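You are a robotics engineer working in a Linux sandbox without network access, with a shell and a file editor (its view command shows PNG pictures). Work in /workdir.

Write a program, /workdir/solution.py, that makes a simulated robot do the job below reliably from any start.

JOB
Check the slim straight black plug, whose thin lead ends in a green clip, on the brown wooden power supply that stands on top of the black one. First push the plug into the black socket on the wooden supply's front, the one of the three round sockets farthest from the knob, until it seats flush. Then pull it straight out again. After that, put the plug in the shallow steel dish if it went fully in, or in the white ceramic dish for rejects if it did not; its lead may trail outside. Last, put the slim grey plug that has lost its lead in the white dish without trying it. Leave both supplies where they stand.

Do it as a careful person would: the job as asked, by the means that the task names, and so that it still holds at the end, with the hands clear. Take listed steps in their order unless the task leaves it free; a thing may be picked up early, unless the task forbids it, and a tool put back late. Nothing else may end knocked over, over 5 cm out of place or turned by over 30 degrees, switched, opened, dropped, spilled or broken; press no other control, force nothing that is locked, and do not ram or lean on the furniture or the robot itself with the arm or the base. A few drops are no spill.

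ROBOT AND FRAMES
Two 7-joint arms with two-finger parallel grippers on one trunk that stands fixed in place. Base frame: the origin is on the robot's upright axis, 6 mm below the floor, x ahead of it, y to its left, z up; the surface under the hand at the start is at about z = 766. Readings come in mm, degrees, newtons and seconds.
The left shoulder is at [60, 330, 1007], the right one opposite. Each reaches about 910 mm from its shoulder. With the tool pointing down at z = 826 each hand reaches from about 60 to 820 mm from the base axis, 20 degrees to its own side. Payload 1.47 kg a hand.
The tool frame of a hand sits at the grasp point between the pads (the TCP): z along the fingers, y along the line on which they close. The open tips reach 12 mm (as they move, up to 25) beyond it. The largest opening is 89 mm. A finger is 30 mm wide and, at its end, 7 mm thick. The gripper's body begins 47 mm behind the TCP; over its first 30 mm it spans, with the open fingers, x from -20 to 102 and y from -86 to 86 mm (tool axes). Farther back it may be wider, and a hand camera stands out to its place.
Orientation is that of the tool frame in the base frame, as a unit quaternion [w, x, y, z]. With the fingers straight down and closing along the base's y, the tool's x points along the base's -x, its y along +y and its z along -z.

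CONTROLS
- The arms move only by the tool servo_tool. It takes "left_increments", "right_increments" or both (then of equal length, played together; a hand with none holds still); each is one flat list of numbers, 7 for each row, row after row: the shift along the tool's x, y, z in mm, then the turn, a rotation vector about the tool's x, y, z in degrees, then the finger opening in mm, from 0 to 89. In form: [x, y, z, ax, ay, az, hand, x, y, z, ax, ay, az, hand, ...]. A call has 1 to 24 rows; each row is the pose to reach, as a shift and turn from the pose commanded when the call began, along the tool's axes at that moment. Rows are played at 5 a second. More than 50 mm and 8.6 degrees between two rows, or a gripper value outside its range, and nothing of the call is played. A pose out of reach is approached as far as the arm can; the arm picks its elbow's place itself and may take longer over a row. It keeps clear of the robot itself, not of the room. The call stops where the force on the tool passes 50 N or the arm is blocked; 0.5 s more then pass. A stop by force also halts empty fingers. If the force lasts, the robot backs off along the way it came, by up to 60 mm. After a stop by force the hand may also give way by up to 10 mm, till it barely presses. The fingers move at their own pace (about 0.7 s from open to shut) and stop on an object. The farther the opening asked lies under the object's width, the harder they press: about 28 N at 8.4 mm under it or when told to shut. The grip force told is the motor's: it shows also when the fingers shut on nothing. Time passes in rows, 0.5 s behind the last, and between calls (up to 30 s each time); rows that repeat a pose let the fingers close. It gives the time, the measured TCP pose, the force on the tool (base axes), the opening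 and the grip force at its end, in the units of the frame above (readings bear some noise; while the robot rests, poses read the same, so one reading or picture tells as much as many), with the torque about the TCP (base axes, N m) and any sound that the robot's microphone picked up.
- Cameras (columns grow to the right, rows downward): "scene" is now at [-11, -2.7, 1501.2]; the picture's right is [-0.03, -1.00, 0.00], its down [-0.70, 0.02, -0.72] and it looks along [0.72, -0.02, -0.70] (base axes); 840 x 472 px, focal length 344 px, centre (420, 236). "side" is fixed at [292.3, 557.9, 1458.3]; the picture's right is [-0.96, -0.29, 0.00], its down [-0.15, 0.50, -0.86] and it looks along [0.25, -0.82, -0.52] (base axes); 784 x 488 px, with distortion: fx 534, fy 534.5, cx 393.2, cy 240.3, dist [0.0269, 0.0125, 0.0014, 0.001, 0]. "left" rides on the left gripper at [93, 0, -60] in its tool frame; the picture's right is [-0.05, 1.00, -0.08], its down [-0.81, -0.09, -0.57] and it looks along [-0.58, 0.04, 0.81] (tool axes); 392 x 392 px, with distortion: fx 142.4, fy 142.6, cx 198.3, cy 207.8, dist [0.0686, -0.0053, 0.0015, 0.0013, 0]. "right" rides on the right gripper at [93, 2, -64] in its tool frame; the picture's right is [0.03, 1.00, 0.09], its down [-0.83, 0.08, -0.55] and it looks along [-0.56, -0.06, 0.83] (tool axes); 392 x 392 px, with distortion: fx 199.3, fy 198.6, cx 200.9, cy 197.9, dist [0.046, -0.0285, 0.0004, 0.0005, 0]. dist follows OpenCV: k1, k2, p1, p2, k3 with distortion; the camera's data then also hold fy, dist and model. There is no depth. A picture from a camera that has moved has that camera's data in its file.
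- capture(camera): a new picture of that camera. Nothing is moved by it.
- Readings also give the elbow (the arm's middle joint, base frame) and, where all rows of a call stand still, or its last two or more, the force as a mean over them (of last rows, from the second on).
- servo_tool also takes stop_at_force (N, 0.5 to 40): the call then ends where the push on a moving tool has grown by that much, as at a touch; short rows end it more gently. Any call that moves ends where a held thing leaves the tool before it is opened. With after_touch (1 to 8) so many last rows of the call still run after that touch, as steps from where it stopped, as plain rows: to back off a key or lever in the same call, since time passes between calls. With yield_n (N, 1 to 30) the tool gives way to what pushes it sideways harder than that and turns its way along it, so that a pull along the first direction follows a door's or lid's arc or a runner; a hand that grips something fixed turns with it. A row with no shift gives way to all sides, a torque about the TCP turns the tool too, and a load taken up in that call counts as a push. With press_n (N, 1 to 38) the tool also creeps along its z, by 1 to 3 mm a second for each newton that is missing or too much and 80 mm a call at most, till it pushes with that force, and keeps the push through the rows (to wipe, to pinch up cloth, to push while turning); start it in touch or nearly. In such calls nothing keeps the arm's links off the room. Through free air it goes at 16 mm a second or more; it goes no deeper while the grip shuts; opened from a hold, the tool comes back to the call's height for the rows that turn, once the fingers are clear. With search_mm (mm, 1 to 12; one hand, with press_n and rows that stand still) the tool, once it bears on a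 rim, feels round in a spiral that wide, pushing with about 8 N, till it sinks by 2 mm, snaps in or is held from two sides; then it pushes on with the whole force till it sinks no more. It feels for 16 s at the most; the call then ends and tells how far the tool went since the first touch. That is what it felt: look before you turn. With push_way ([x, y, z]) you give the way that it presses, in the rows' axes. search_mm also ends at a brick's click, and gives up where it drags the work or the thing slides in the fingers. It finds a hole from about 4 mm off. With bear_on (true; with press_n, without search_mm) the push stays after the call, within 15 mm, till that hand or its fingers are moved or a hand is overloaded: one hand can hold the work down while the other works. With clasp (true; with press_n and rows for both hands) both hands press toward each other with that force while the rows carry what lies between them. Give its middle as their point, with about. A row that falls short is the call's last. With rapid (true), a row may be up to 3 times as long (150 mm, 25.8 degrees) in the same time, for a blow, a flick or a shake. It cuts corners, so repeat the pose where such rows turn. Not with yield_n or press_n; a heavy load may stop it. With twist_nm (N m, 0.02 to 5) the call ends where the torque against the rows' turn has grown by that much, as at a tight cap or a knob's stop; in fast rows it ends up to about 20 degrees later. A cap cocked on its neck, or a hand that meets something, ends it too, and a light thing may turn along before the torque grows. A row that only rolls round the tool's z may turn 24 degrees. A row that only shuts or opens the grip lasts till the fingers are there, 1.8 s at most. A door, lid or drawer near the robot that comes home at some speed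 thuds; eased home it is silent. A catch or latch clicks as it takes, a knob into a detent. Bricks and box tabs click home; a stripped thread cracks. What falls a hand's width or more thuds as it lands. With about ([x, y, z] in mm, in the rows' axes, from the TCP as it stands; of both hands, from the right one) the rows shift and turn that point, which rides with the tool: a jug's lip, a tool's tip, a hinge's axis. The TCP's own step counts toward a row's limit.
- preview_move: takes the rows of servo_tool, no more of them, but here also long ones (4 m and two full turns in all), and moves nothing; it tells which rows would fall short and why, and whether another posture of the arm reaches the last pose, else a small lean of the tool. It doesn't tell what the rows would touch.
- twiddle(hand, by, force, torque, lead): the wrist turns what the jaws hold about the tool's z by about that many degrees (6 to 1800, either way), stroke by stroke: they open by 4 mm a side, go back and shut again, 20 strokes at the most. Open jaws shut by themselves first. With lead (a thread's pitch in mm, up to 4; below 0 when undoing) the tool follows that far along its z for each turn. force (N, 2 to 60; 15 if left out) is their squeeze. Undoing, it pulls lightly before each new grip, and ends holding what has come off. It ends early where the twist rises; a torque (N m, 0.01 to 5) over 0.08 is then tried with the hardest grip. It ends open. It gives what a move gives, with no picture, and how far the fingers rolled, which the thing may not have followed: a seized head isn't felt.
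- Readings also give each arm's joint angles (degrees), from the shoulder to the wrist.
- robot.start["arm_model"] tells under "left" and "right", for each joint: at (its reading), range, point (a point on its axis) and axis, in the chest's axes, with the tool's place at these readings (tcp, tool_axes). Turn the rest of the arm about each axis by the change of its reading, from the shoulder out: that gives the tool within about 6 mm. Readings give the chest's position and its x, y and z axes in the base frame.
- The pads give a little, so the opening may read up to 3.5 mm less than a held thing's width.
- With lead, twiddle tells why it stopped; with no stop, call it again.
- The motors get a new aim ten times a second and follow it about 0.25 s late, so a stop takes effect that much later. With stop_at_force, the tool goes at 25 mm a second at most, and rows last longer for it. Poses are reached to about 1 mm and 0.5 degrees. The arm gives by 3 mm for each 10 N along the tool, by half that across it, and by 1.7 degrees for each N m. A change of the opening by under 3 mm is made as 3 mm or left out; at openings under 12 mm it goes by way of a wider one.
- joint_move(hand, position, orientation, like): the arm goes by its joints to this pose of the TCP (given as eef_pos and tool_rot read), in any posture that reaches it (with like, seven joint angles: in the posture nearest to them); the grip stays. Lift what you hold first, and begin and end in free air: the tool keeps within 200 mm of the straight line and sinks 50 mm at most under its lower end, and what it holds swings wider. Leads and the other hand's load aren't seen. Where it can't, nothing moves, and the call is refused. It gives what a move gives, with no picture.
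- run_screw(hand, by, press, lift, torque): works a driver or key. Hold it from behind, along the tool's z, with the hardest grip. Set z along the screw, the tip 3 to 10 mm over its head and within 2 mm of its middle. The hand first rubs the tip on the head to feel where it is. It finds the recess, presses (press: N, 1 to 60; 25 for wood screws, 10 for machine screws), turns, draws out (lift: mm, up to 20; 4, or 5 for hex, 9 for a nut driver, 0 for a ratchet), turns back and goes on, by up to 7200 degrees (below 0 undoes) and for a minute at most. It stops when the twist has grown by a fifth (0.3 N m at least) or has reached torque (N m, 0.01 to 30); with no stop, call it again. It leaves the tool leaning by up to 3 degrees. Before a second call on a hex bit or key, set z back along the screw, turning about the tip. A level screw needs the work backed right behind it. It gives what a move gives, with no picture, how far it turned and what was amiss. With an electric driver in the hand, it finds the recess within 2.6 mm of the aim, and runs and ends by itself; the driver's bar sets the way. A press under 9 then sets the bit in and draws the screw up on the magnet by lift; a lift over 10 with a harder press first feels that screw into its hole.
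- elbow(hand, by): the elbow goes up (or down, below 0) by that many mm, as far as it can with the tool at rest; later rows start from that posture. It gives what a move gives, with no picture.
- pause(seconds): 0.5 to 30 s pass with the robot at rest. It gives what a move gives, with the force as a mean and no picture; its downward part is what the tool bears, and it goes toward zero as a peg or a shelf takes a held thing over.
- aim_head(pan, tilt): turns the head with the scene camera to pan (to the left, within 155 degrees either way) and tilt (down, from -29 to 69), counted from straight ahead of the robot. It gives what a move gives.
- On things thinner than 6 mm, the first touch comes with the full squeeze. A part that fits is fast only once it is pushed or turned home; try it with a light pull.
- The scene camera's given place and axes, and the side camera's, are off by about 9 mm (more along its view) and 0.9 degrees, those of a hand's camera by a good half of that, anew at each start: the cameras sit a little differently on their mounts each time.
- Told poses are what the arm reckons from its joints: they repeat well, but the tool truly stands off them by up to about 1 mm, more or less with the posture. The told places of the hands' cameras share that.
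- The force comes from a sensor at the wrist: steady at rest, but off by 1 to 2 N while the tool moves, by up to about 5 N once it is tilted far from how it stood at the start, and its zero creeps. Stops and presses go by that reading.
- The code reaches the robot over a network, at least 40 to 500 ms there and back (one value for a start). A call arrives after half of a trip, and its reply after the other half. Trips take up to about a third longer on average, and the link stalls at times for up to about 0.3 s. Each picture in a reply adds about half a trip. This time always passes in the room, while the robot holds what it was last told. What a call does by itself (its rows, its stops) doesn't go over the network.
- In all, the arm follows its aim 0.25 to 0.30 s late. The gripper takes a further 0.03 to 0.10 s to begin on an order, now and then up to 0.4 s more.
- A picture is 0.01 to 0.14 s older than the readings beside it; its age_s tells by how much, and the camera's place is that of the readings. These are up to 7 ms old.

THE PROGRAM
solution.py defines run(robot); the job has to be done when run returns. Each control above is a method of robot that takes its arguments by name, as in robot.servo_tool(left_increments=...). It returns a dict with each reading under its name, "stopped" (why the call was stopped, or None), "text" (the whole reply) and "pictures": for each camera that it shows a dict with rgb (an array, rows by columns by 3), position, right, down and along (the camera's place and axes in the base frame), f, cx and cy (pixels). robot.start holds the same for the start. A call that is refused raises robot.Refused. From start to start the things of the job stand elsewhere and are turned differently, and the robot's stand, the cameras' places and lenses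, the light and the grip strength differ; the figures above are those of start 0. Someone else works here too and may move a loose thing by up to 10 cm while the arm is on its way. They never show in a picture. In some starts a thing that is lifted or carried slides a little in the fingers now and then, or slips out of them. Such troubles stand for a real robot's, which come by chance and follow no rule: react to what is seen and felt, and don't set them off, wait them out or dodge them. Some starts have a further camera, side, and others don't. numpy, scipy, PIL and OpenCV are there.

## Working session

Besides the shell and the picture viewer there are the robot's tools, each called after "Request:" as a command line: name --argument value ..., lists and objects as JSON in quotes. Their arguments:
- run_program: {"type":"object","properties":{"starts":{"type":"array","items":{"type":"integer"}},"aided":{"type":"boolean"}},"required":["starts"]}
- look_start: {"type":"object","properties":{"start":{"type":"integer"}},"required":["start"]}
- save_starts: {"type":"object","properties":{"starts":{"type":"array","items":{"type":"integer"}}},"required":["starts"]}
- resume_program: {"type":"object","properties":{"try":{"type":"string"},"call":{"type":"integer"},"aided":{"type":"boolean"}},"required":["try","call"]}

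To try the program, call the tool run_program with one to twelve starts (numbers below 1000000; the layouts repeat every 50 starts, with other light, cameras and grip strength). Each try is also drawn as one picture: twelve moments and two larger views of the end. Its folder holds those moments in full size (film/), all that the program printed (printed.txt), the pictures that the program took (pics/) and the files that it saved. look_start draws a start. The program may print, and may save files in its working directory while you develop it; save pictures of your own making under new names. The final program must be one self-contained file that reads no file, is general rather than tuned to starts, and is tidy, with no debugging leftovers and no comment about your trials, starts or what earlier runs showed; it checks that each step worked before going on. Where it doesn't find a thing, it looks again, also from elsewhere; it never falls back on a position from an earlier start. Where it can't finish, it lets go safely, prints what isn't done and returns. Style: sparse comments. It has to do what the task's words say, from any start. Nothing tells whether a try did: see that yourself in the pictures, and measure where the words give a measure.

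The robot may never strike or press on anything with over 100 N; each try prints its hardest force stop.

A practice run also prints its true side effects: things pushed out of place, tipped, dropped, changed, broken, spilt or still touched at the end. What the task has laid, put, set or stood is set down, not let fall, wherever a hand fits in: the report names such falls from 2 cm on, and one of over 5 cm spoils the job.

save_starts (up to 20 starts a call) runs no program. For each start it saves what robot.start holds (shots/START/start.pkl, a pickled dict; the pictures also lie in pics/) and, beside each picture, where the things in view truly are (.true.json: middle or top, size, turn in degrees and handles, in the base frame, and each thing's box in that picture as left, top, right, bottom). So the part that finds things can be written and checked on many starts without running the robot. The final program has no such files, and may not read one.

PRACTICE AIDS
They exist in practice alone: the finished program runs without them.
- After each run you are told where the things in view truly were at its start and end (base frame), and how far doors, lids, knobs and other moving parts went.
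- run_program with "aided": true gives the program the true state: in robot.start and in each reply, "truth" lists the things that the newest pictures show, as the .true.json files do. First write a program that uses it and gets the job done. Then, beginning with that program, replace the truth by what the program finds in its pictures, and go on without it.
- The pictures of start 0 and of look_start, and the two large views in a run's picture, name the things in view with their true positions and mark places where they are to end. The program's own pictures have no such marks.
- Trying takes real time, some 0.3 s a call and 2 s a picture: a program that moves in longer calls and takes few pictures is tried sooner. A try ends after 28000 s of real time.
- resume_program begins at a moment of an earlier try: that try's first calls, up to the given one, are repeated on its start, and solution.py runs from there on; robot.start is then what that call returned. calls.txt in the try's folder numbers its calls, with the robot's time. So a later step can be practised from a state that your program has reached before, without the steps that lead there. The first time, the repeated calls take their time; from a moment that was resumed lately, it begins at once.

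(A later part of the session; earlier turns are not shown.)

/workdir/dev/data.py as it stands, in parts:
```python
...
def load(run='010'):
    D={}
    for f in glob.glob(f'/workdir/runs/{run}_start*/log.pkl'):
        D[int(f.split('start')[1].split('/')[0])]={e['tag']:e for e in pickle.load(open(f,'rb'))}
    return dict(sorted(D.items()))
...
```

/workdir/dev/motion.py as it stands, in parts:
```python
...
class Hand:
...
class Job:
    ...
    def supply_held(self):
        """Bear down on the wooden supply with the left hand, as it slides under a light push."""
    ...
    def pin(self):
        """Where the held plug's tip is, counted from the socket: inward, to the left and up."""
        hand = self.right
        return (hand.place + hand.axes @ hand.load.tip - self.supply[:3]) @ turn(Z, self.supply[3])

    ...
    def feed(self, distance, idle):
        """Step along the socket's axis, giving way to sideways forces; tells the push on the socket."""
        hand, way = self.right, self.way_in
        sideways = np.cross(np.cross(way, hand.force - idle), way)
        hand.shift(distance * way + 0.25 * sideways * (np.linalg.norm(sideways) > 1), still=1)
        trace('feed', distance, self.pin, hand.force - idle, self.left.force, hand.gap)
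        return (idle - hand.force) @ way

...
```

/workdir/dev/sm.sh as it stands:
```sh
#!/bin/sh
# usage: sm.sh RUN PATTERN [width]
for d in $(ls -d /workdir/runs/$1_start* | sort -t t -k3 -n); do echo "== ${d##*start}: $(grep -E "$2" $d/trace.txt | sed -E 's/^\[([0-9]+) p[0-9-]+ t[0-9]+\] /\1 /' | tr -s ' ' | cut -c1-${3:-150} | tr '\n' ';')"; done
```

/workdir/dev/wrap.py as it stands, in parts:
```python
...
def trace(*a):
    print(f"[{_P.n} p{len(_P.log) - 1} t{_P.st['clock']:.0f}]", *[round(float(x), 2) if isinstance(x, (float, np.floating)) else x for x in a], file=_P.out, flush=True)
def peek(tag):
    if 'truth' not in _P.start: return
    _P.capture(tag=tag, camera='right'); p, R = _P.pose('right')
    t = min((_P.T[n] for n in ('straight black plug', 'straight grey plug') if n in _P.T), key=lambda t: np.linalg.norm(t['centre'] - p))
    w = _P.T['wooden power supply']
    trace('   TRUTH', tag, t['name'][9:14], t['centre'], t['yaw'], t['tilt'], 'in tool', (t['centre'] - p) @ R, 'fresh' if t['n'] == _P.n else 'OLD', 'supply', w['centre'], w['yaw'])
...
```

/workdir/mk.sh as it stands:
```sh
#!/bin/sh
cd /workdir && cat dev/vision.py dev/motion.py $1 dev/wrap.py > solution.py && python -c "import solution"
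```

```bash
cd /workdir && for s in 114 117 157; do echo == $s; grep -E "left press|feed|heard" runs/027_start$s/trace.txt | sed -E 's/>> servo_tool.*heard/heard/' | cut -c1-130; done; cat > dev/sn.py <<'EOF'
import sys,glob,re,numpy as np
R=[]
for run in sys.argv[1:]:
  for f in sorted(glob.glob(f'/workdir/runs/{run}_start*/trace.txt')):
    s=f.split('start')[1].split('/')[0]; last=0; pre=None; pull=0; left=0
    for l in open(f):
        if 'left press' in l: left=float(re.findall(r'\[([^\[\]]*)\]',l)[1].split()[2])
        if 'heard' in l and 'snap' in l and pre is None: pre=last
        if '] feed' in l:
            F=np.array(re.findall(r'\[([^\[\]]*)\]',l)[2].split(),float); last=-F[0]; pull=max(pull,F[0])
    if pre is not None: R.append((round(pre,1),round(pull,1),left,s))
print(' '.join(f'{a}/{b}/L{c:.0f}({s})' for a,b,c,s in sorted(R)))
EOF
python dev/sn.py 018 019 022 024 026 027
```

```text
== 114
[48 p13 t92] left press 25.03 [-5.4  2.8 27.6] [-0.2   1.    2.29]
[61 p15 t113] feed 1.4 [10.51  0.33  0.05] [-2.5 -0.5  0.2] [-5.3  0.3 25.3] 7.1
[62 p15 t114] feed 1.4 [10.59  0.35  0.02] [-4.5 -1.8  0.1] [-5.   0.3 25.4] 7.1
[63 p15 t115] feed 1.4 [10.7   0.49 -0.02] [-7.4 -2.1  0. ] [-4.7  0.3 25.3] 7.1
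[64 p15 t116] feed 1.4 [10.74  0.65 -0.14] [-9.4 -2.8  0.4] [-4.4  0.2 25.1] 7.1
[65 p15 t117] feed 1.4 [10.88  0.82 -0.05] [-10.4  -2.4   0.1] [-4.2  0.2 25.1] 7.1
[66 p15 t118] feed 1.4 [10.95  0.95  0.02] [-11.3  -1.7  -0.1] [-4.2  0.  25.2] 7.1
[67 p15 t119] feed 1.4 [11.04  1.11 -0.15] [-14.   -1.5  -0.1] [-3.8  0.  24.9] 7.1
[68 p15 t120] feed 1.4 [11.08  1.17 -0.16] [-15.   -0.9  -0.1] [-3.5 -0.2 25. ] 7.1
[69 p15 t121] feed 1.4 [11.33  1.33 -0.04] [-16.7  -1.4   0. ] [-3.2 -0.1 24.7] 7.1
[70 p15 t122] feed 1.4 [11.58  1.45 -0.09] [-18.  -1.   0.] [-2.6 -0.5 24.7] 7.1
[71 p15 t123] feed 1.4 [11.7   1.78  0.14] [-18.8  -0.1  -0.1] [-2.2 -0.5 24.7] 7.1
[72 p15 t124] feed 1.4 [12.64  2.12  0.61] [-21.2  -1.    0.4] [ 0.8 -1.3 24.2] 7.1
[73 p15 t125] feed 1.4 [12.92  2.2   0.63] [-21.9  -0.3   1. ] [ 1.4 -1.5 23.8] 7.1
[74 p15 t126] feed 1.4 [13.41  2.51  0.6 ] [-22.6   0.1   0.7] [ 1.8 -1.7 23.8] 7.1
[75 p15 t127]    heard: snap
[75 p15 t127] feed 1.4 [14.74  2.38  1.04] [-22.6   0.    0.5] [ 2.3 -1.8 23.6] 7.1
[76 p15 t128] feed 1.4 [15.04  2.67  0.99] [-24.4  -0.8   1.2] [ 3.2 -1.9 23.4] 7.1
[77 p15 t129] feed -2.5 [14.97  2.45  0.71] [-18.5   3.4  -0.7] [ 1.9 -1.6 23.7] 7.1
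[78 p15 t130] feed -2.5 [14.72  2.17  0.54] [-15.7   3.7  -0.6] [ 0.7 -1.5 23.7] 7.1
[79 p15 t131] feed -2.5 [14.6   2.08  0.47] [-11.7   5.4  -0.6] [ 0.3 -1.4 23.8] 7.1
[80 p15 t132] feed -2.5 [14.72  1.79  0.39] [-9.5  4.2  0.1] [ 0.2 -1.5 23.9] 7.1
[81 p15 t133] feed -2.5 [14.77  1.46  0.45] [-4.6  5.5  0. ] [ 0.  -1.6 23.8] 7.1
[82 p15 t134] feed -2.5 [14.78  1.21  0.62] [-1.8  5.9 -0.1] [-0.1 -1.6 23.9] 7.1
[83 p15 t135] feed -2.5 [14.72  1.08  0.42] [ 2.1  4.8 -0.4] [-0.4 -1.7 24.2] 7.1
[84 p15 t136] feed -2.5 [14.65  0.95  0.25] [ 4.9  5.1 -0.3] [-0.8 -1.5 24.3] 7.1
[85 p15 t137] feed -2.5 [14.6   0.61  0.34] [ 7.2  3.8 -0.2] [-0.9 -1.6 24.5] 7.1
[86 p15 t138] feed -2.5 [14.53  0.23  0.64] [11.5  4.7  0. ] [-1.6 -1.3 24.5] 7.1
[87 p15 t139] feed -2.5 [14.32 -0.06  0.7 ] [14.4  4.9  0.1] [-2.1 -1.2 24.8] 7.1
[88 p15 t140] feed -2.5 [13.87 -0.64  0.77] [16.8  3.4 -0.3] [-2.9 -1.  25. ] 7.1
[89 p15 t141] feed -2.5 [13.42 -0.81  0.73] [18.8  3.1  0. ] [-3.7 -0.9 25.1] 7.1
[90 p15 t142]    heard: pop
[90 p15 t142] feed -2.5 [-1.72  6.26  0.42] [ 0.2  0.1 -0.4] [-2.3 -1.5 24.6] 7.1
[91 p15 t143] feed -7 [-8.64  6.27  1.22] [ 0.3  0.2 -0.3] [-1.9 -1.3 24.5] 7.1
[92 p15 t144] feed -7 [-16.04   6.04   1.22] [ 0.2  0.4 -0.2] [-1.8 -1.3 24.5] 7.1
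== 117
[48 p13 t93] left press 22.4 [-1.   0.5 21.8] [0.83 1.44 3.16]
[64 p15 t118] feed 1.4 [ 9.73 -0.91  0.75] [-3.6 -0.6  0.3] [-0.3  0.5 21.9] 7.2
[65 p15 t119] feed 1.4 [ 9.78 -0.96  0.63] [-5.4 -0.4  0.7] [ 0.   0.9 22. ] 7.2
[66 p15 t120] feed 1.4 [ 9.88 -0.73  0.48] [-8.3 -1.8  1. ] [ 0.2  0.6 21.9] 7.2
[67 p15 t121] feed 1.4 [10.04 -0.15  0.18] [-12.1  -2.2   2. ] [ 0.6  0.3 21.6] 7.2
[68 p15 t122] feed 1.4 [10.04 -0.    0.04] [-13.7  -2.1   1.5] [ 0.6  0.3 21.9] 7.2
[69 p15 t123] feed 1.4 [10.2   0.14 -0.03] [-15.5  -2.6   1.9] [ 0.9  0.5 21.9] 7.2
[70 p15 t124] feed 1.4 [10.33  0.25  0.07] [-17.   -1.8   1.3] [ 1.5  0.3 22. ] 7.2
[71 p15 t125] feed 1.4 [10.29  0.62 -0.13] [-20.8  -2.    1.9] [ 2.4  0.3 21.5] 7.2
[72 p15 t126] feed 1.4 [10.39  0.8  -0.12] [-22.   -1.4   1.4] [ 2.6  0.5 21.5] 7.2
[73 p15 t127]    heard: snap
[73 p15 t127] feed 1.4 [11.77  0.46  0.34] [-21.4  -1.4   1.3] [ 2.8  0.3 21.5] 7.2
[74 p15 t128] feed 1.4 [12.01  0.51  0.33] [-23.9  -0.7   1.1] [ 3.5 -0.1 21.5] 7.2
[75 p15 t129] feed -2.5 [11.96  0.4   0.22] [-17.1   0.5  -0.3] [ 3.  -0.3 21.5] 7.2
[76 p15 t130] feed -2.5 [11.94  0.19  0.12] [-12.4   2.1  -1.5] [ 2.1  0.6 21.9] 7.2
[77 p15 t131] feed -2.5 [12.04 -0.01  0.19] [-7.6  3.8 -2.2] [ 1.3  0.2 22. ] 7.2
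[78 p15 t132] feed -2.5 [12.   -0.1   0.38] [-1.5  4.6 -2.3] [ 0.7  0.7 22.1] 7.2
[79 p15 t133] feed -2.5 [11.92 -0.32  0.5 ] [ 2.5  4.9 -3. ] [ 0.5  0.6 22.2] 7.2
[80 p15 t134] feed -2.5 [12.22 -0.41  1.02] [ 7.3  4.4 -2.9] [ 0.3  1.  22.4] 7.2
[81 p15 t136] feed -2.5 [12.15 -0.68  1.02] [11.3  4.3 -2.5] [-0.2  0.8 22.2] 7.2
[82 p15 t136] feed -2.5 [11.27 -1.21  1.25] [13.5  3.5 -1.7] [-1.5  1.3 22.9] 7.2
[83 p15 t138]    heard: pop
[83 p15 t138] feed -2.5 [ 2.68  0.11 -0.37] [-0.3 -0.2 -0.5] [-0.7  0.8 22.1] 7.2
[84 p15 t139] feed -2.5 [0.23 0.31 0.75] [-0.3 -0.2 -0.1] [-0.9  0.9 22.3] 7.2
[85 p15 t140] feed -7 [-6.98  0.76  0.25] [-0.2  0.2 -0.2] [-0.9  1.  22.1] 7.2
[86 p15 t141] feed -7 [-13.89   0.91  -0.15] [-0.2  0.2 -0.1] [-0.9  0.8 22.2] 7.2
== 157
[48 p13 t99] left press 21.87 [-0.4  0.6 21.6] [-0.25  0.25  2.4 ]
[62 p15 t123] feed 1.4 [10.71  0.19 -0.27] [-3.5  0.8 -1.2] [-0.4  1.3 22.2] 7.2
[63 p15 t124] feed 1.4 [10.81  0.39 -0.23] [-6.2  0.   0.2] [ 0.1  1.2 22.1] 7.2
[64 p15 t126] feed 1.4 [10.81  0.49 -0.43] [-8.6 -0.4 -0.3] [ 0.3  1.1 22.1] 7.2
[65 p15 t127] feed 1.4 [10.91  0.69 -0.72] [-12.6  -1.1   0.2] [ 0.7  1.  22. ] 7.2
[66 p15 t128] feed 1.4 [10.76  0.74 -0.63] [-14.3  -0.6   0.2] [ 1.1  0.8 21.9] 7.2
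[67 p15 t129] feed 1.4 [10.83  1.27 -1.02] [-15.9   0.    0.4] [ 1.2  0.8 21.9] 7.2
[68 p15 t130] feed 1.4 [10.9   1.95 -1.33] [-18.   -0.6   1. ] [ 1.9  0.7 21.9] 7.2
[69 p15 t131] feed 1.4 [11.01  2.06 -1.52] [-19.6   0.5   0.3] [ 2.3  0.5 21.9] 7.2
[70 p15 t133] feed 1.4 [11.6   2.42 -1.48] [-23.1   0.1   1. ] [ 3.3  0.3 21.9] 7.2
[71 p15 t134]    heard: snap
[71 p15 t134] feed 1.4 [12.96  2.02 -0.92] [-22.4   0.4   1.3] [ 3.3  0.4 21.9] 7.2
[72 p15 t135] feed 1.4 [13.09  2.24 -0.96] [-22.7   1.3   0.9] [ 3.6  0.2 21.9] 7.2
[73 p15 t136] feed -2.5 [13.04  2.13 -1.02] [-18.    2.6   0.1] [ 3.   0.3 21.9] 7.2
[74 p15 t137] feed -2.5 [13.14  2.09 -0.95] [-13.1   4.   -0.8] [ 2.6  0.4 22. ] 7.2
[75 p15 t138] feed -2.5 [13.07  1.94 -0.87] [-6.6  5.  -2.2] [ 2.   0.5 22.1] 7.2
[76 p15 t140] feed -2.5 [13.08  1.79 -0.7 ] [-2.3  5.4 -2.5] [ 1.7  0.6 22.2] 7.2
[77 p15 t141] feed -2.5 [13.02  1.49 -0.69] [ 0.7  4.4 -2.2] [ 1.5  0.7 22.2] 7.2
[78 p15 t142] feed -2.5 [13.04  1.59 -0.4 ] [ 6.9  5.4 -2.7] [ 0.8  0.9 22.3] 7.2
[79 p15 t143] feed -2.5 [12.9   1.24 -0.24] [10.1  4.2 -2.9] [-0.1  1.3 22.5] 7.2
[80 p15 t144] feed -2.5 [11.97  0.3  -0.34] [12.5  3.4 -2. ] [-1.8  1.7 22.6] 7.2
[81 p15 t145] feed -2.5 [11.64 -0.02 -0.19] [16.4  2.1 -1.6] [-2.6  1.9 22.7] 7.2
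[82 p15 t147]    heard: pop
[82 p15 t147] feed -2.5 [ 1.    3.42 -2.8 ] [ 0.2 -0.3 -0.2] [-1.7  1.5 22.4] 7.2
[83 p15 t148] feed -7 [-5.76  3.38 -3.03] [ 0.4 -0.2  0.1] [-1.7  1.6 22.5] 7.2
[84 p15 t149] feed -7 [-13.08   3.85  -3.13] [ 0.3 -0.4  0.1] [-1.7  1.6 22.4] 7.2
7.1/5.1/L20(57) 7.7/5.1/L25(156) 8.1/5.2/L22(66) 8.8/6.9/L25(111) 10.7/11.3/L27(68) 11.0/10.5/L26(61) 11.4/12.4/L23(108) 12.2/9.6/L24(1) 12.2/12.1/L23(115) 13.1/10.0/L22(65) 13.1/11.0/L25(61) 13.1/12.7/L26(55) 13.5/7.3/L25(113) 13.8/9.2/L24(158) 13.9/5.8/L26(118) 14.0/7.7/L23(60) 14.3/7.0/L24(63) 14.4/10.7/L26(101) 14.5/9.4/L22(62) 14.7/13.1/L26(159) 14.9/10.8/L24(106) 14.9/11.9/L23(15) 15.0/8.1/L23(116) 15.0/8.6/L21(58) 15.2/10.7/L20(119) 15.3/7.8/L22(112) 15.7/11.4/L29(14) 16.0/10.2/L24(110) 16.0/14.0/L24(10) 16.1/10.2/L25(56) 16.4/12.3/L24(51) 16.5/11.6/L23(100) 16.7/13.4/L20(19) 16.7/14.3/L24(107) 17.2/13.0/L25(53) 17.2/14.2/L22(52) 17.3/13.3/L24(102) 18.7/17.3/L22(50) 19.6/14.5/L23(64) 19.6/15.0/L24(109) 19.8/11.8/L23(13) 20.7/15.3/L28(18) 21.6/16.7/L26(59) 22.0/13.5/L22(117) 22.0/17.6/L26(54) 22.3/13.8/L21(69) 22.5/15.8/L23(17) 22.6/18.8/L28(114) 23.1/16.4/L22(157) 23.3/14.4/L23(67) 23.5/18.6/L25(54)
```

```bash
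cd /workdir && cat > dev/x5.py <<'EOF'


# experiment: keep pushing after the snap to find the slip limit
def _push(self, idle):
    for _ in range(24):
        self.feed(1.4, idle)
        if 'snap' in self.right.sounds: break
    peek('snapped'); d0 = self.pin[0]
    for _ in range(22):
        if self.feed(1.4, idle) > 38 or self.pin[0] > d0 + 7: break
    peek('pushed')
    raise SystemError('end')
Job.push_home = _push
Job.supply_held.__wrapped__
_m0 = Hand.move
def _m(self, *a, **k):
    if sys.exc_info()[0] is SystemError: return False
    return _m0(self, *a, **k)
Hand.move = _m
EOF
./mk.sh dev/x5.py
```

```text
(no output)
```

Request:
run_program --starts '[114,117,160,161,162,163]' --aided true

```text
start 114: the program ran to its end; ended at 134 s after 88 calls; force stops 0; side effects: wood supply is still touched; wood plug black is still touched; picture: runs/028_start114/film.png
truly, at the start (base frame, mm): straight black plug middle [474.0, -17.0, 772.0], turned 0.0 degrees; wooden power supply middle [807.0, -64.0, 941.0], turned -93.0 degrees; steel parts dish middle [285.0, -63.0, 777.0], turned 37.0 degrees; straight grey plug middle [404.0, 76.0, 771.0], turned -88.0 degrees; white solvent dish middle [365.0, 147.0, 784.0], turned -96.0 degrees
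truly, at the end (base frame, mm): straight black plug middle [720.0, -17.0, 924.0], turned -94.0 degrees; wooden power supply middle [813.0, -65.0, 941.0], turned -94.0 degrees; steel parts dish middle [285.0, -63.0, 777.0], turned 37.0 degrees; straight grey plug middle [404.0, 76.0, 771.0], turned -88.0 degrees; white solvent dish middle [365.0, 147.0, 784.0], turned -96.0 degrees; wooden supply knob middle [717.0, -102.0, 929.0], turned to -135.0 degrees (shut -135.0, open 135.0); wooden supply switch middle [720.0, -100.0, 957.0], turned to -12.0 degrees (shut -12.0, open 12.0); voltage knob middle [713.0, -86.0, 820.0], turned to -135.0 degrees (shut -135.0, open 135.0); dc power supply middle [785.0, -53.0, 837.0], turned -90.0 degrees; angled black plug middle [712.0, -24.0, 782.0], turned -90.0 degrees; angled red plug middle [711.0, -54.0, 782.0], turned -90.0 degrees; soldering iron middle [687.0, -117.0, 779.0], turned 0.0 degrees; red supply lead middle [675.0, 43.0, 773.0]; black supply lead middle [672.0, 66.0, 772.0]; thin green-clip lead middle [551.0, -97.0, 824.0]; red meter lead middle [758.0, -172.0, 784.0]
truly, parts that move: wooden supply knob turns from -135 (shut) to 135 (open) degrees: -135 at the start, -135 to -135 on the way, -135 at the end; voltage knob turns from -135 (shut) to 135 (open) degrees: -135 at the start, -135 to -135 on the way, -135 at the end; tweezer leaf turns from 0 (shut) to 3 (open) degrees: 3.2 at the start, 3.2 to 3.2 on the way, 3.2 at the end; wooden supply switch turns from -12 (shut) to 12 (open) degrees: -12 at the start, -12 to -12 on the way, -12 at the end; iron temperature wheel turns from -125 (shut) to 125 (open) degrees: 25 at the start, 25 to 25 on the way, 25 at the end; dc supply switch turns from -12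 (shut) to 12 (open) degrees: -12 at the start, -12 to -12 on the way, -12 at the end; nipper handle turns from 0 (shut) to 30 (open) degrees: 29.8 at the start, 29.8 to 29.8 on the way, 29.8 at the end; multimeter dial turns from -150 (shut) to 150 (open) degrees: -60 at the start, -60 to -60 on the way, -60 at the end
~~~~~~~~~^^
  File "solution.py", line 822, in plug_and_unplug
    self.push_home(idle)
    ~~~~~~~~~~~~~~^^^^^^
  File "solution.py", line 907, in _push
    raise SystemError('end')
SystemError: end

start 117: the program ran to its end; ended at 133 s after 83 calls; force stops 0; side effects: wood supply is still touched; wood plug black is still touched; picture: runs/028_start117/film.png
truly, at the start (base frame, mm): straight black plug middle [547.0, -80.0, 759.0], turned -1.0 degrees; wooden power supply middle [877.0, -129.0, 928.0], turned -91.0 degrees; steel parts dish middle [453.0, -124.0, 764.0], turned -27.0 degrees; straight grey plug middle [496.0, 5.0, 758.0], turned -87.0 degrees; white solvent dish middle [383.0, 31.0, 771.0], turned 111.0 degrees
truly, at the end (base frame, mm): straight black plug middle [789.0, -85.0, 910.0], turned -92.0 degrees; wooden power supply middle [884.0, -129.0, 928.0], turned -92.0 degrees; steel parts dish middle [453.0, -124.0, 764.0], turned -27.0 degrees; straight grey plug middle [496.0, 5.0, 758.0], turned -87.0 degrees; white solvent dish middle [383.0, 31.0, 771.0], turned 111.0 degrees; wooden supply knob middle [790.0, -170.0, 915.0], turned to -135.0 degrees (shut -135.0, open 135.0); wooden supply switch middle [792.0, -167.0, 943.0], turned to -12.0 degrees (shut -12.0, open 12.0); voltage knob middle [785.0, -152.0, 805.0], turned to -135.0 degrees (shut -135.0, open 135.0);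 dc power supply middle [857.0, -119.0, 823.0], turned -91.0 degrees; angled black plug middle [784.0, -90.0, 767.0], turned -91.0 degrees; dc supply switch middle [786.0, -152.0, 775.0], turned to -12.0 degrees (shut -12.0, open 12.0); angled red plug middle [784.0, -120.0, 767.0], turned -91.0 degrees; soldering iron middle [759.0, -182.0, 766.0], turned 0.0 degrees; red supply lead middle [749.0, -22.0, 759.0]; iron temperature wheel middle [699.0, -179.0, 773.0], turned to 25.0 degrees (shut -125.0, open 125.0); flux tub middle [672.0, -58.0, 770.0], turned -80.0 degrees
truly, parts that move: wooden supply switch turns from -12 (shut) to 12 (open) degrees: -12 at the start, -12 to -12 on the way, -12 at the end; wooden supply knob turns from -135 (shut) to 135 (open) degrees: -135 at the start, -135 to -135 on the way, -135 at the end; iron temperature wheel turns from -125 (shut) to 125 (open) degrees: 25 at the start, 25 to 25 on the way, 25 at the end; voltage knob turns from -135 (shut) to 135 (open) degrees: -135 at the start, -135 to -135 on the way, -135 at the end; dc supply switch turns from -12 (shut) to 12 (open) degrees: -12 at the start, -12 to -12 on the way, -12 at the end; nipper handle turns from 0 (shut) to 30 (open) degrees: 29.8 at the start, 29.8 to 29.8 on the way, 29.8 at the end; tweezer leaf turns from 0 (shut) to 3 (open) degrees: 3.2 at the start, 3.2 to 3.2 on the way, 3.2 at the end
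~~~~~~~~~^^
  File "solution.py", line 822, in plug_and_unplug
    self.push_home(idle)
    ~~~~~~~~~~~~~~^^^^^^
  File "solution.py", line 907, in _push
    raise SystemError('end')
SystemError: end

start 160: the program ran to its end; ended at 184 s after 114 calls; force stops 0; side effects: wood supply is still touched; wood plug black is still touched; picture: runs/028_start160/film.png
truly, at the start (base frame, mm): straight black plug middle [508.0, -49.0, 756.0], turned -3.0 degrees; wooden power supply middle [839.0, -115.0, 925.0], turned -96.0 degrees; steel parts dish middle [396.0, -234.0, 761.0], turned 164.0 degrees; straight grey plug middle [438.0, 38.0, 755.0], turned -91.0 degrees; white solvent dish middle [298.0, 135.0, 769.0], turned -98.0 degrees
truly, at the end (base frame, mm): straight black plug middle [761.0, -63.0, 909.0], turned -100.0 degrees; wooden power supply middle [850.0, -119.0, 925.0], turned -99.0 degrees; steel parts dish middle [396.0, -233.0, 761.0], turned 164.0 degrees; straight grey plug middle [438.0, 38.0, 755.0], turned -91.0 degrees; white solvent dish middle [298.0, 135.0, 769.0], turned -98.0 degrees; wooden supply switch middle [754.0, -145.0, 942.0], turned to -12.0 degrees (shut -12.0, open 12.0); wooden supply knob middle [751.0, -147.0, 914.0], turned to -135.0 degrees (shut -135.0, open 135.0); voltage knob middle [743.0, -132.0, 804.0], turned to -135.0 degrees (shut -135.0, open 135.0); dc power supply middle [817.0, -103.0, 821.0], turned -94.0 degrees; angled black plug middle [746.0, -70.0, 766.0], turned -94.0 degrees; dc supply switch middle [744.0, -132.0, 774.0], turned to -12.0 degrees (shut -12.0, open 12.0); angled red plug middle [744.0, -99.0, 766.0], turned -94.0 degrees; soldering iron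 middle [716.0, -161.0, 763.0], turned -3.0 degrees; red supply lead middle [713.0, -1.0, 757.0]; thin green-clip lead middle [577.0, -105.0, 809.0]; black supply lead middle [711.0, 23.0, 756.0]
truly, parts that move: wooden supply switch turns from -12 (shut) to 12 (open) degrees: -12 at the start, -12 to -12 on the way, -12 at the end; wooden supply knob turns from -135 (shut) to 135 (open) degrees: -135 at the start, -135 to -135 on the way, -135 at the end; voltage knob turns from -135 (shut) to 135 (open) degrees: -135 at the start, -135 to -135 on the way, -135 at the end; dc supply switch turns from -12 (shut) to 12 (open) degrees: -12 at the start, -12 to -12 on the way, -12 at the end; iron temperature wheel turns from -125 (shut) to 125 (open) degrees: 25 at the start, 25 to 25 on the way, 25 at the end; nipper handle turns from 0 (shut) to 30 (open) degrees: 29.8 at the start, 29.8 to 29.8 on the way, 29.8 at the end; tweezer leaf turns from 0 (shut) to 3 (open) degrees: 3.2 at the start, 3.2 to 3.2 on the way, 3.2 at the end
~~~~~~~~~^^
  File "solution.py", line 822, in plug_and_unplug
    self.push_home(idle)
    ~~~~~~~~~~~~~~^^^^^^
  File "solution.py", line 907, in _push
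    raise SystemError('end')
SystemError: end

start 161: the program ran to its end; ended at 142 s after 83 calls; force stops 0; side effects: wood supply is still touched; wood plug black is still touched; picture: runs/028_start161/film.png
truly, at the start (base frame, mm): straight black plug middle [473.0, 13.0, 770.0], turned 5.0 degrees; wooden power supply middle [809.0, -4.0, 939.0], turned -88.0 degrees; steel parts dish middle [405.0, -173.0, 775.0], turned -34.0 degrees; straight grey plug middle [405.0, 107.0, 769.0], turned -89.0 degrees; white solvent dish middle [285.0, 188.0, 782.0], turned 113.0 degrees
truly, at the end (base frame, mm): straight black plug middle [717.0, 36.0, 922.0], turned -90.0 degrees; wooden power supply middle [814.0, -4.0, 939.0], turned -89.0 degrees; steel parts dish middle [405.0, -173.0, 775.0], turned -34.0 degrees; straight grey plug middle [405.0, 107.0, 769.0], turned -89.0 degrees; white solvent dish middle [285.0, 188.0, 782.0], turned 113.0 degrees; wooden supply knob middle [721.0, -48.0, 927.0], turned to -135.0 degrees (shut -135.0, open 135.0); wooden supply switch middle [724.0, -46.0, 955.0], turned to -12.0 degrees (shut -12.0, open 12.0); voltage knob middle [717.0, -35.0, 817.0], turned to -135.0 degrees (shut -135.0, open 135.0); dc power supply middle [786.0, 6.0, 835.0], turned -85.0 degrees; angled black plug middle [710.0, 28.0, 780.0], turned -85.0 degrees; angled red plug middle [713.0, -2.0, 780.0], turned -85.0 degrees; soldering iron middle [694.0, -67.0, 777.0], turned 5.0 degrees; red supply lead middle [668.0, 91.0, 771.0]; black supply lead middle [662.0, 114.0, 770.0]; thin green-clip lead middle [539.0, -36.0, 825.0]; red meter lead middle [770.0, -115.0, 782.0]
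truly, parts that move: wooden supply switch turns from -12 (shut) to 12 (open) degrees: -12 at the start, -12 to -12 on the way, -12 at the end; wooden supply knob turns from -135 (shut) to 135 (open) degrees: -135 at the start, -135 to -135 on the way, -135 at the end; voltage knob turns from -135 (shut) to 135 (open) degrees: -135 at the start, -135 to -135 on the way, -135 at the end; iron temperature wheel turns from -125 (shut) to 125 (open) degrees: 25 at the start, 25 to 25 on the way, 25 at the end; dc supply switch turns from -12 (shut) to 12 (open) degrees: -12 at the start, -12 to -12 on the way, -12 at the end; nipper handle turns from 0 (shut) to 30 (open) degrees: 29.8 at the start, 29.8 to 29.8 on the way, 29.8 at the end; tweezer leaf turns from 0 (shut) to 3 (open) degrees: 3.2 at the start, 3.2 to 3.2 on the way, 3.2 at the end
~~~~~~~~~^^
  File "solution.py", line 822, in plug_and_unplug
    self.push_home(idle)
    ~~~~~~~~~~~~~~^^^^^^
  File "solution.py", line 907, in _push
    raise SystemError('end')
SystemError: end

start 162: the program ran to its end; ended at 137 s after 82 calls; force stops 0; side effects: wood supply is still touched; wood plug black is still touched; picture: runs/028_start162/film.png
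truly, at the start (base frame, mm): straight black plug middle [566.0, -36.0, 761.0], turned 1.0 degrees; wooden power supply middle [901.0, -77.0, 930.0], turned -92.0 degrees; steel parts dish middle [369.0, 126.0, 766.0], turned 60.0 degrees; straight grey plug middle [495.0, 39.0, 761.0], turned -73.0 degrees; white solvent dish middle [593.0, 56.0, 774.0], turned 171.0 degrees
truly, at the end (base frame, mm): straight black plug middle [811.0, -30.0, 914.0], turned -93.0 degrees; wooden power supply middle [905.0, -77.0, 931.0], turned -93.0 degrees; steel parts dish middle [369.0, 126.0, 766.0], turned 60.0 degrees; straight grey plug middle [495.0, 39.0, 761.0], turned -73.0 degrees; white solvent dish middle [593.0, 56.0, 774.0], turned 171.0 degrees; wooden supply knob middle [809.0, -115.0, 919.0], turned to -135.0 degrees (shut -135.0, open 135.0); wooden supply switch middle [812.0, -113.0, 947.0], turned to -12.0 degrees (shut -12.0, open 12.0); voltage knob middle [806.0, -101.0, 809.0], turned to -135.0 degrees (shut -135.0, open 135.0); dc power supply middle [878.0, -65.0, 827.0], turned -89.0 degrees; angled black plug middle [804.0, -38.0, 771.0], turned -89.0 degrees; angled red plug middle [804.0, -68.0, 771.0], turned -89.0 degrees; soldering iron middle [782.0, -131.0, 769.0], turned 2.0 degrees; red supply lead middle [766.0, 28.0, 762.0]; flux tub middle [718.0, 24.0, 773.0], turned -101.0 degrees; black supply lead middle [762.0, 51.0, 761.0]; thin green-clip lead middle [643.0, -114.0, 814.0]
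truly, parts that move: wooden supply switch turns from -12 (shut) to 12 (open) degrees: -12 at the start, -12 to -12 on the way, -12 at the end; wooden supply knob turns from -135 (shut) to 135 (open) degrees: -135 at the start, -135 to -135 on the way, -135 at the end; voltage knob turns from -135 (shut) to 135 (open) degrees: -135 at the start, -135 to -135 on the way, -135 at the end; iron temperature wheel turns from -125 (shut) to 125 (open) degrees: 25 at the start, 25 to 25 on the way, 25 at the end; dc supply switch turns from -12 (shut) to 12 (open) degrees: -12 at the start, -12 to -12 on the way, -12 at the end; nipper handle turns from 0 (shut) to 30 (open) degrees: 29.8 at the start, 29.8 to 29.8 on the way, 29.8 at the end; tweezer leaf turns from 0 (shut) to 3 (open) degrees: 3.2 at the start, 3.2 to 3.2 on the way, 3.2 at the end
~~~~~~~~~^^
  File "solution.py", line 822, in plug_and_unplug
    self.push_home(idle)
    ~~~~~~~~~~~~~~^^^^^^
  File "solution.py", line 907, in _push
    raise SystemError('end')
SystemError: end

start 163: the program ran to its end; ended at 156 s after 86 calls; force stops 0; side effects: wood supply is still touched; wood plug black is still touched; picture: runs/028_start163/film.png
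truly, at the start (base frame, mm): straight black plug middle [498.0, -69.0, 773.0], turned 0.0 degrees; wooden power supply middle [832.0, -117.0, 942.0], turned -93.0 degrees; steel parts dish middle [342.0, -37.0, 778.0], turned -116.0 degrees; straight grey plug middle [433.0, 28.0, 772.0], turned -81.0 degrees; white solvent dish middle [448.0, 116.0, 786.0], turned 169.0 degrees
truly, at the end (base frame, mm): straight black plug middle [743.0, -69.0, 925.0], turned -95.0 degrees; wooden power supply middle [836.0, -117.0, 942.0], turned -94.0 degrees; steel parts dish middle [342.0, -37.0, 778.0], turned -116.0 degrees; straight grey plug middle [433.0, 28.0, 772.0], turned -81.0 degrees; white solvent dish middle [448.0, 116.0, 786.0], turned 169.0 degrees; wooden supply knob middle [740.0, -153.0, 930.0], turned to -135.0 degrees (shut -135.0, open 135.0); wooden supply switch middle [743.0, -151.0, 958.0], turned to -12.0 degrees (shut -12.0, open 12.0); voltage knob middle [737.0, -139.0, 820.0], turned to -135.0 degrees (shut -135.0, open 135.0); dc power supply middle [809.0, -105.0, 838.0], turned -90.0 degrees; angled black plug middle [736.0, -76.0, 783.0], turned -90.0 degrees; angled red plug middle [736.0, -106.0, 783.0], turned -90.0 degrees; soldering iron middle [711.0, -169.0, 780.0], turned 0.0 degrees; flux tub middle [638.0, -51.0, 785.0], turned -95.0 degrees; red supply lead middle [700.0, -9.0, 774.0]; black supply lead middle [696.0, 14.0, 773.0]; thin green-clip lead middle [574.0, -148.0, 825.0]
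truly, parts that move: wooden supply switch turns from -12 (shut) to 12 (open) degrees: -12 at the start, -12 to -12 on the way, -12 at the end; wooden supply knob turns from -135 (shut) to 135 (open) degrees: -135 at the start, -135 to -135 on the way, -135 at the end; voltage knob turns from -135 (shut) to 135 (open) degrees: -135 at the start, -135 to -135 on the way, -135 at the end; iron temperature wheel turns from -125 (shut) to 125 (open) degrees: 25 at the start, 25 to 25 on the way, 25 at the end; dc supply switch turns from -12 (shut) to 12 (open) degrees: -12 at the start, -12 to -12 on the way, -12 at the end; nipper handle turns from 0 (shut) to 30 (open) degrees: 29.8 at the start, 29.8 to 29.8 on the way, 29.8 at the end; tweezer leaf turns from 0 (shut) to 3 (open) degrees: 3.2 at the start, 3.2 to 3.2 on the way, 3.2 at the end
~~~~~~~~~^^
  File "solution.py", line 822, in plug_and_unplug
    self.push_home(idle)
    ~~~~~~~~~~~~~~^^^^^^
  File "solution.py", line 907, in _push
    raise SystemError('end')
SystemError: end
```

```bash
cd /workdir && cat > dev/fd.py <<'EOF'
import sys,glob,re,numpy as np
for f in sorted(glob.glob(f'/workdir/runs/{sys.argv[1]}*/trace.txt')):
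    o=[f.split('/')[3]]
    for l in open(f):
        if '] feed' in l:
            a=[np.array(x.split(),float) for x in re.findall(r'\[([^\[\]]*)\]',l)[1:]]; o.append(f'{a[0][0]:.1f}:{-a[1][0]:.0f}')
        elif 'heard' in l: o.append(l.split('heard:')[1].strip()[:8].upper())
        elif 'TRUTH' in l and re.search('snapped|pushed',l): o.append('{'+' '.join(re.findall(r'\[([^\[\]]*)\]',l)[i].split()[0] for i in (1,3))+'}')
        elif '] grip' in l: o.append('grip '+l.split('grip')[1].strip())
        elif 'SETBACK' in l or 'NOT SEATED' in l: o.append(l.split('] ')[1].strip())
    print(' '.join(o))
EOF
python dev/fd.py 028
```

```text
028_start114 grip 7.1 28.0 11.1:3 11.2:5 11.2:8 11.2:9 11.3:11 11.3:11 11.5:14 11.6:15 11.9:16 12.1:18 12.3:19 13.2:20 13.4:22 13.6:24 SNAP 14.6:23 {716.0, 810.0,} 15.3:25 16.2:25 17.6:25 17.9:25 20.4:24 20.8:27 21.2:28 21.7:31 {720.0, 813.0,}
028_start117 grip 7.2 28.5 10.6:3 10.6:6 10.7:11 10.8:12 10.8:14 10.8:18 10.8:20 11.1:21 11.7:22 SNAP 13.7:20 {784.0, 878.0,} 14.0:24 14.0:24 15.0:25 16.3:25 17.2:25 20.3:25 20.3:26 22.5:25 {789.0, 884.0,}
028_start160 grip 7.2 27.5 7.4:3 7.5:4 7.5:6 7.8:9 SNAP 9.0:10 {749.0, 840.0,} 9.1:11 9.0:13 9.2:16 9.3:17 9.5:18 9.6:20 9.8:21 11.0:23 11.3:22 11.7:24 12.1:25 12.3:27 12.7:28 13.2:30 13.6:31 14.3:32 14.7:34 15.1:34 15.5:36 20.7:28 {761.0, 850.0,}
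028_start161 grip 7.2 27.4 11.0:3 11.0:5 11.3:9 SNAP 12.3:8 {713.0, 810.0,} 12.3:10 12.5:13 12.6:15 12.7:16 12.8:17 13.2:21 14.9:20 15.3:22 15.4:23 15.7:23 17.2:25 17.9:25 18.7:25 20.6:25 {717.0, 814.0,}
028_start162 grip 7.2 27.5 11.1:4 11.2:7 11.2:9 11.4:12 11.5:14 11.7:15 SNAP 12.7:17 {807.0, 901.0,} 12.9:19 13.1:20 13.2:23 13.4:24 13.9:26 16.5:23 16.8:24 17.6:25 19.3:26 19.6:26 20.1:29 {811.0, 905.0,}
028_start163 grip 7.1 27.9 10.9:4 10.9:7 11.0:10 11.4:12 11.5:14 11.6:15 SNAP 12.5:18 {739.0, 832.0,} 12.7:19 12.8:22 13.2:22 13.4:24 14.5:24 15.4:25 16.4:25 17.7:25 18.2:27 18.5:28 19.0:30 19.8:32 {743.0, 836.0,}
```

```bash
cd /workdir && grep -vE "feed|>> servo" runs/028_start160/trace.txt | sed -n '12,60p' | cut -c1-170; dev/sm.sh 028 "TRUTH (gripped|carried|snapped|pushed)" 300 | sed -E 's/TRUTH ([a-z]+) black [^i]*in tool (\[[^]]*\])[^;]*/\1 \2/g'
```

```text
[29 p11 t49] spot black plug ([512.0, -27.0], 0.85) ([513.0, -26.0], 0.78) ([511.0, -67.0], 0.65) ([455.0, 39.0], 0.63)
[30 p11 t61] rest [-85.8  64.7 122.  134.9 -44.4  78.2 -23.1]
[32 p12 t62] locate black plug [511.61 -27.65 756.39  85.74] 0.85
[32 p12 t62] clashes 0
[36 p13 t67] close black plug [-0.89 -0.44  0.    0.14] 0.77
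[39 p13 t74] touch [ 0.55 -0.34 -0.72]
[40 p13 t76] grip 7.2 27.5
[41 p14 t76]    TRUTH gripped black [509.0, -49.0, 756.0] -3.0 90 in tool [-3.72 -0.79 32.96] fresh supply [839.0, -115.0, 925.0] -96.0
[49 p14 t97] left press 23.46 [-4.6  3.1 24.8] [-0.68 -0.11  2.87]
[54 p17 t101]    TRUTH carried black [714.0, -58.0, 905.0] -95.0 90 in tool [-5.35  0.   35.7 ] fresh supply [839.0, -115.0, 925.0] -96.0
[54 p17 t101] refit [758.47 -64.75 906.53  -6.39] 0.64
[56 p17 t107] poke [0, 8, 0] [-1.28  7.67 -0.04] [-0.9  0.3  0.1]
[57 p17 t109] poke [0, 8, 0] [-1.27  7.6  -0.18] [-1.   0.  -0.6]
[62 p17 t116] poke [0, 0, 1] [-1.19  0.8   1.03] [-1.2  0.3  0.6]
[67 p17 t123] poke [0, 0, 2] [-1.17  1.5  -1.02] [-1.1  0.8  0.1]
[70 p17 t127] poke [0, 0, 3] [-0.92 -1.1   0.67] [-1.1  0.1  0.8]
[73 p17 t132] poke [0, 0, 4] [-1.2   0.58 -0.4 ] [-1.7  0.4  0.3]
[76 p17 t137] poke [0, 0, 5] [-1.3   0.31 -1.57] [-1.3 -0.1  0. ]
[79 p17 t141] poke [0, 0, 6] [-1.4 -0.4 -0.9] [-1.2  0.3  0. ]
[82 p17 t145] poke [0, 0, 7] [-1.21  0.19  2.4 ] [-1.8  0.3 -0.5]
[87 p17 t155] poke [0, 0, 8] [ 7.28 -1.6   1.88] [-1.4  0.3  0.9]
[93 p18 t160]    TRUTH snapped black [749.0, -63.0, 907.0] -97.0 90 in tool [-4.8   0.53 36.68] fresh supply [840.0, -116.0, 925.0] -97.0
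[114 p19 t183]    TRUTH pushed black [761.0, -63.0, 909.0] -100.0 89 in tool [-4.24  1.08 36.55] fresh supply [850.0, -119.0, 925.0] -99.0
[114 p19 t183] Traceback (most recent call last):
  File "solution.py", line 955, in run
    try: _run(_P)
         ~~~~^^^^
  File "solution.py", line 891, in run
    while steps and job.persist(steps[0][1]):
                    ~~~~~~~~~~~^^^^^^^^^^^^^
  File "solution.py", line 875, in persist
    step()
    ~~~~^^
  File "solution.py", line 837, in try_black
    self.plug_and_unplug()
    ~~~~~~~~~~~~~~~~~~~~^^
  File "solution.py", line 822, in plug_and_unplug
    self.push_home(idle)
    ~~~~~~~~~~~~~~^^^^^^
  File "solution.py", line 907, in _push
    raise SystemError('end')
SystemError: end

[114 p19 t183] end cpu 16.84
== 114: 42 gripped [-4. -0.43 32.04];55 carried [-5.19 -1.13 31.27];79 snapped [-4.6 -0.52 31.06];88 pushed [-6.73 -0.2 28.82];
== 117: 41 gripped [-4.72 0.14 31.55];54 carried [-4.76 -0.21 31.6 ];74 snapped [-3.98 -0.51 31.06];83 pushed [-6.31 -0.41 28.05];
== 160: 41 gripped [-3.72 -0.79 32.96];54 carried [-5.35 0. 35.7 ];93 snapped [-4.8 0.53 36.68];114 pushed [-4.24 1.08 36.55];
== 161: 42 gripped [-4.09 -0.26 32.29];55 carried [-4.79 -0.19 32.12];68 snapped [-3.98 0.45 32.86];83 pushed [-6.18 1.11 29.22];
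== 162: 41 gripped [-5.33 -0.57 32.89];54 carried [-4.97 0.91 32.43];70 snapped [-3.89 0.74 31.98];82 pushed [-5.94 0.73 29.15];
== 163: 41 gripped [-4.93 0.23 31.37];54 carried [-5.01 0.25 31.43];73 snapped [-4.81 0. 31.93];86 pushed [-6.13 0.53 28.75];
```

```bash
cd /workdir && grep feed runs/028_start160/trace.txt | awk 'NR%3==1' | cut -c1-120; echo; grep feed runs/028_start163/trace.txt | awk 'NR%2==1' | cut -c1-120; grep -h "\] grip" runs/0{18,19,22,23,24,26,27}*/trace.txt | awk '{print $6}' | sort -n | uniq -c | tr '\n' ' '; python - <<'EOF'
import json,glob
f=sorted(glob.glob('/workdir/shots/*/pics/*scene.true.json'))[0]
t=json.load(open(f)); t=t['things'] if isinstance(t,dict) else t
for x in t:
    if 'straight' in x['name']: print(x)
EOF
```

```text
[88 p17 t156] feed 1.4 [ 7.42 -1.46  1.9 ] [-2.7  0.3  0.5] [-2.9  2.  24.3] 6.1
[91 p17 t159] feed 1.4 [ 7.79 -0.63  1.86] [-9.2 -0.9  0.3] [-2.2  2.  24. ] 6.1
[95 p18 t163] feed 1.4 [ 9.03 -0.62  2.49] [-13.   -1.6   0.7] [-1.7  1.8 23.9] 5.8
[98 p18 t166] feed 1.4 [ 9.49 -0.04  2.27] [-18.4  -0.2   0.7] [-0.4  1.4 23.7] 5.8
[101 p18 t170] feed 1.4 [11.03  0.11  3.63] [-22.9   0.    1. ] [ 5.4 -0.7 23.4] 5.8
[104 p18 t173] feed 1.4 [12.09  0.77  3.9 ] [-25.1   1.4   0.5] [ 7.4 -1.2 23.2] 5.8
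[107 p18 t177] feed 1.4 [13.15  1.44  3.79] [-29.7   1.9   0.4] [10.1 -2.1 22.9] 5.8
[110 p18 t180] feed 1.4 [14.7   2.24  4.17] [-34.1   2.    0.7] [13.2 -3.3 22.4] 5.8
[113 p18 t183] feed 1.4 [20.71  2.16  4.31] [-28.4   5.2   0. ] [12.9 -3.4 22.5] 5.8

[66 p17 t133] feed 1.4 [10.86 -0.98  0.87] [-4.3 -0.9 -0.4] [ 0.4  2.1 23.1] 7.1
[68 p17 t135] feed 1.4 [10.97 -0.46  0.48] [-10.3  -1.7   0.6] [ 0.9  2.  23.3] 7.1
[70 p17 t138] feed 1.4 [11.46 -0.35  0.35] [-13.9  -2.    0.6] [ 1.7  1.9 23. ] 7.1
[72 p17 t140] feed 1.4 [12.47 -0.44  0.31] [-18.2  -1.9   1.1] [ 2.1  1.7 23. ] 7.1
[75 p18 t143] feed 1.4 [12.84 -0.25  0.51] [-21.5  -2.2   1.8] [ 3.2  1.6 22.8] 7.1
[77 p18 t146] feed 1.4 [13.45  0.27  0.23] [-24.5  -1.1   1.7] [ 4.6  0.8 22.5] 7.1
[79 p18 t148] feed 1.4 [15.39  0.52  0.73] [-25.4  -0.3   1.8] [ 7.9  0.2 22.2] 7.1
[81 p18 t150] feed 1.4 [17.71  0.97  0.41] [-25.3   0.5   0.8] [ 9.  -0.2 22.2] 7.1
[83 p18 t153] feed 1.4 [18.49  0.98  0.32] [-27.9   1.    0.3] [11.  -0.8 21.4] 7.1
[85 p18 t156] feed 1.4 [19.79  1.04  0.82] [-32.5  -0.4   1.5] [12.8 -1.6 21.4] 7.1
      1 27.1       1 27.2       4 27.3       5 27.4       7 27.5       5 27.6      13 27.7      18 27.8      15 27.9      18 28.0       7 28.1      13 28.2       5 28.3       1 28.4       3 28.6       1 28.7       1 28.8 {'name': 'straight black plug', 'centre': [520.0, -89.0, 771.0], 'size': [9.0, 9.0, 41.0], 'yaw': -2.0, 'tilt': 90, 'foot_top_z': [766.0, 776.0], 'box': [437, 293, 454, 297]}
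{'name': 'straight grey plug', 'centre': [447.0, -8.0, 771.0], 'size': [8.0, 8.0, 33.0], 'yaw': -85.0, 'tilt': 90, 'foot_top_z': [766.0, 775.0], 'box': [413, 315, 417, 327]}
```

```bash
cd /workdir && cat > dev/sl.py <<'EOF'
import sys,glob,re,numpy as np
c,s_=np.cos(np.radians(55)),np.sin(np.radians(55))
n=0
for run in sys.argv[1:]:
  for f in sorted(glob.glob(f'/workdir/runs/{run}_start*/trace.txt')):
    s=f.split('start')[1].split('/')[0]; g=None; o=[]; big=False; gaps=[]; n+=1
    for l in open(f):
        if '] feed' in l: gaps.append(float(l.split()[-1]))
        m=re.search(r'TRUTH (\w+) (\w+).*in tool \[([^\]]*)\] fresh',l)
        if m:
            p=np.array(m[3].split(),float)
            if m[1]=='gripped': g=p; who=m[2]
            elif g is not None and who==m[2]:
                d=p-g; o.append(f'{m[1]}-{m[2][0]} ({d[0]:.1f},{d[1]:.1f},{d[2]:.1f})'); big|=np.linalg.norm(d)>2.2
    if big or (gaps and min(gaps)<6.8): print(run,s,' '.join(o),'gap',gaps[:1],min(gaps or [0]))
print(n)
EOF
python dev/sl.py 014 015 016 017 018 019 022 024 027 028 2>&1 | tail -30
```

```text
014 16 carried-b (0.2,-1.8,0.0) touch-b (0.0,-2.3,-0.3) pushed-b (-0.4,-2.1,-0.4) gap [] 0
014 3 carried-b (0.5,1.6,0.5) touch-b (0.2,1.4,0.3) search-b (1.0,0.8,0.4) pushed-b (0.9,2.2,0.0) gap [] 0
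014 7 carried-b (-1.3,-1.3,-0.4) touch-b (-0.8,-1.5,-0.3) search-b (-1.7,-1.2,-0.4) pushed-b (-1.6,-1.5,-1.1) gap [] 0
015 4 carried-b (-0.7,1.1,-1.3) touch-b (-0.3,0.9,-0.6) search-b (-0.7,1.1,-1.5) pushed-b (-0.4,2.0,-1.7) gap [] 0
016 13 carried-b (-0.9,0.5,-0.7) pushed-b (-1.8,1.0,-7.1) over-b (-2.0,0.3,-6.5) carried-b (-1.3,0.2,0.1) pushed-b (-0.6,0.7,-1.0) over-b (-0.5,-0.5,-0.8) over-g (0.2,0.1,0.3) gap [] 0
016 19 carried-b (-0.4,-0.8,0.0) pushed-b (-0.1,-0.1,-5.5) over-b (1.1,0.1,-4.7) over-g (-0.3,-1.3,-0.2) gap [] 0
Traceback (most recent call last):
  File "/workdir/dev/sl.py", line 8, in <module>
    if '] feed' in l: gaps.append(float(l.split()[-1]))
                                  ~~~~~^^^^^^^^^^^^^^^
ValueError: could not convert string to float: '24.3]'
```

```bash
cd /workdir && sed -i "s/if '\] feed' in l: gaps/if '] feed' in l and l.strip()[-1]!=']': gaps/" dev/sl.py && python dev/sl.py 017 018 019 022 024 026 027 028 2>&1 | tail -30
```

```text
019 53 over-b (-0.4,0.3,0.8) carried-b (1.2,0.8,0.1) pushed-b (1.0,0.7,0.4) over-b (0.8,0.5,4.3) over-g (-0.6,0.1,0.3) gap [] 0
019 59 carried-b (-2.0,-0.9,-0.8) pushed-b (-1.0,-0.4,-1.4) over-b (1.2,-0.7,-0.4) over-g (0.7,-0.1,0.1) gap [] 0
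019 61 carried-b (0.7,0.3,-0.0) pushed-b (0.9,0.1,-1.4) over-b (3.6,0.8,1.0) over-g (-0.5,-0.3,-0.1) gap [] 0
022 54 carried-b (-0.5,-1.1,-0.8) pushed-b (0.5,-0.2,-1.7) over-b (0.5,0.1,-2.2) over-g (-0.1,0.1,0.1) gap [7.1] 7.1
026 106 dropped-b (-115.8,-1.5,84.6) carried-b (0.6,-0.2,-1.1) pushed-b (0.3,0.4,-1.0) over-b (-0.2,0.2,-0.5) over-g (-0.2,-0.3,0.9) gap [7.0] 7.0
026 107 carried-b (-2.3,-0.5,-0.1) pushed-b (-2.4,-0.7,-1.0) over-b (-0.0,-1.1,-0.6) gap [7.3] 7.3
026 108 dropped-b (-115.4,-2.7,83.3) carried-b (1.5,-1.3,1.0) pushed-b (0.6,-0.5,1.3) over-b (0.7,-0.9,0.5) over-g (-0.4,1.0,0.1) gap [7.1] 7.1
026 109 dropped-b (-116.5,-1.9,85.0) carried-b (2.3,-1.4,2.4) pushed-b (2.8,-0.2,2.1) over-b (-0.3,-0.2,-0.4) over-g (-0.4,2.4,-0.4) gap [7.2] 7.2
026 110 dropped-b (-92.9,95.1,64.7) over-b (0.5,0.2,-0.2) carried-b (0.8,-0.2,1.3) pushed-b (0.6,0.3,1.5) over-b (0.5,-0.6,1.1) over-g (1.6,-0.1,0.3) gap [6.9] 6.9
026 111 carried-b (-0.0,-1.3,-0.1) pushed-b (0.2,-0.5,-0.3) dropped-b (-3.6,-20.4,155.3) gap [7.1] 7.1
028 114 carried-b (-1.2,-0.7,-0.8) snapped-b (-0.6,-0.1,-1.0) pushed-b (-2.7,0.2,-3.2) gap [7.1] 7.1
028 117 carried-b (-0.0,-0.3,0.1) snapped-b (0.7,-0.7,-0.5) pushed-b (-1.6,-0.6,-3.5) gap [7.2] 7.2
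028 160 carried-b (-1.6,0.8,2.7) snapped-b (-1.1,1.3,3.7) pushed-b (-0.5,1.9,3.6) gap [6.1] 5.8
028 161 carried-b (-0.7,0.1,-0.2) snapped-b (0.1,0.7,0.6) pushed-b (-2.1,1.4,-3.1) gap [7.2] 7.2
028 162 carried-b (0.4,1.5,-0.5) snapped-b (1.4,1.3,-0.9) pushed-b (-0.6,1.3,-3.7) gap [7.2] 7.2
028 163 carried-b (-0.1,0.0,0.1) snapped-b (0.1,-0.2,0.6) pushed-b (-1.2,0.3,-2.6) gap [7.1] 7.1
59
```

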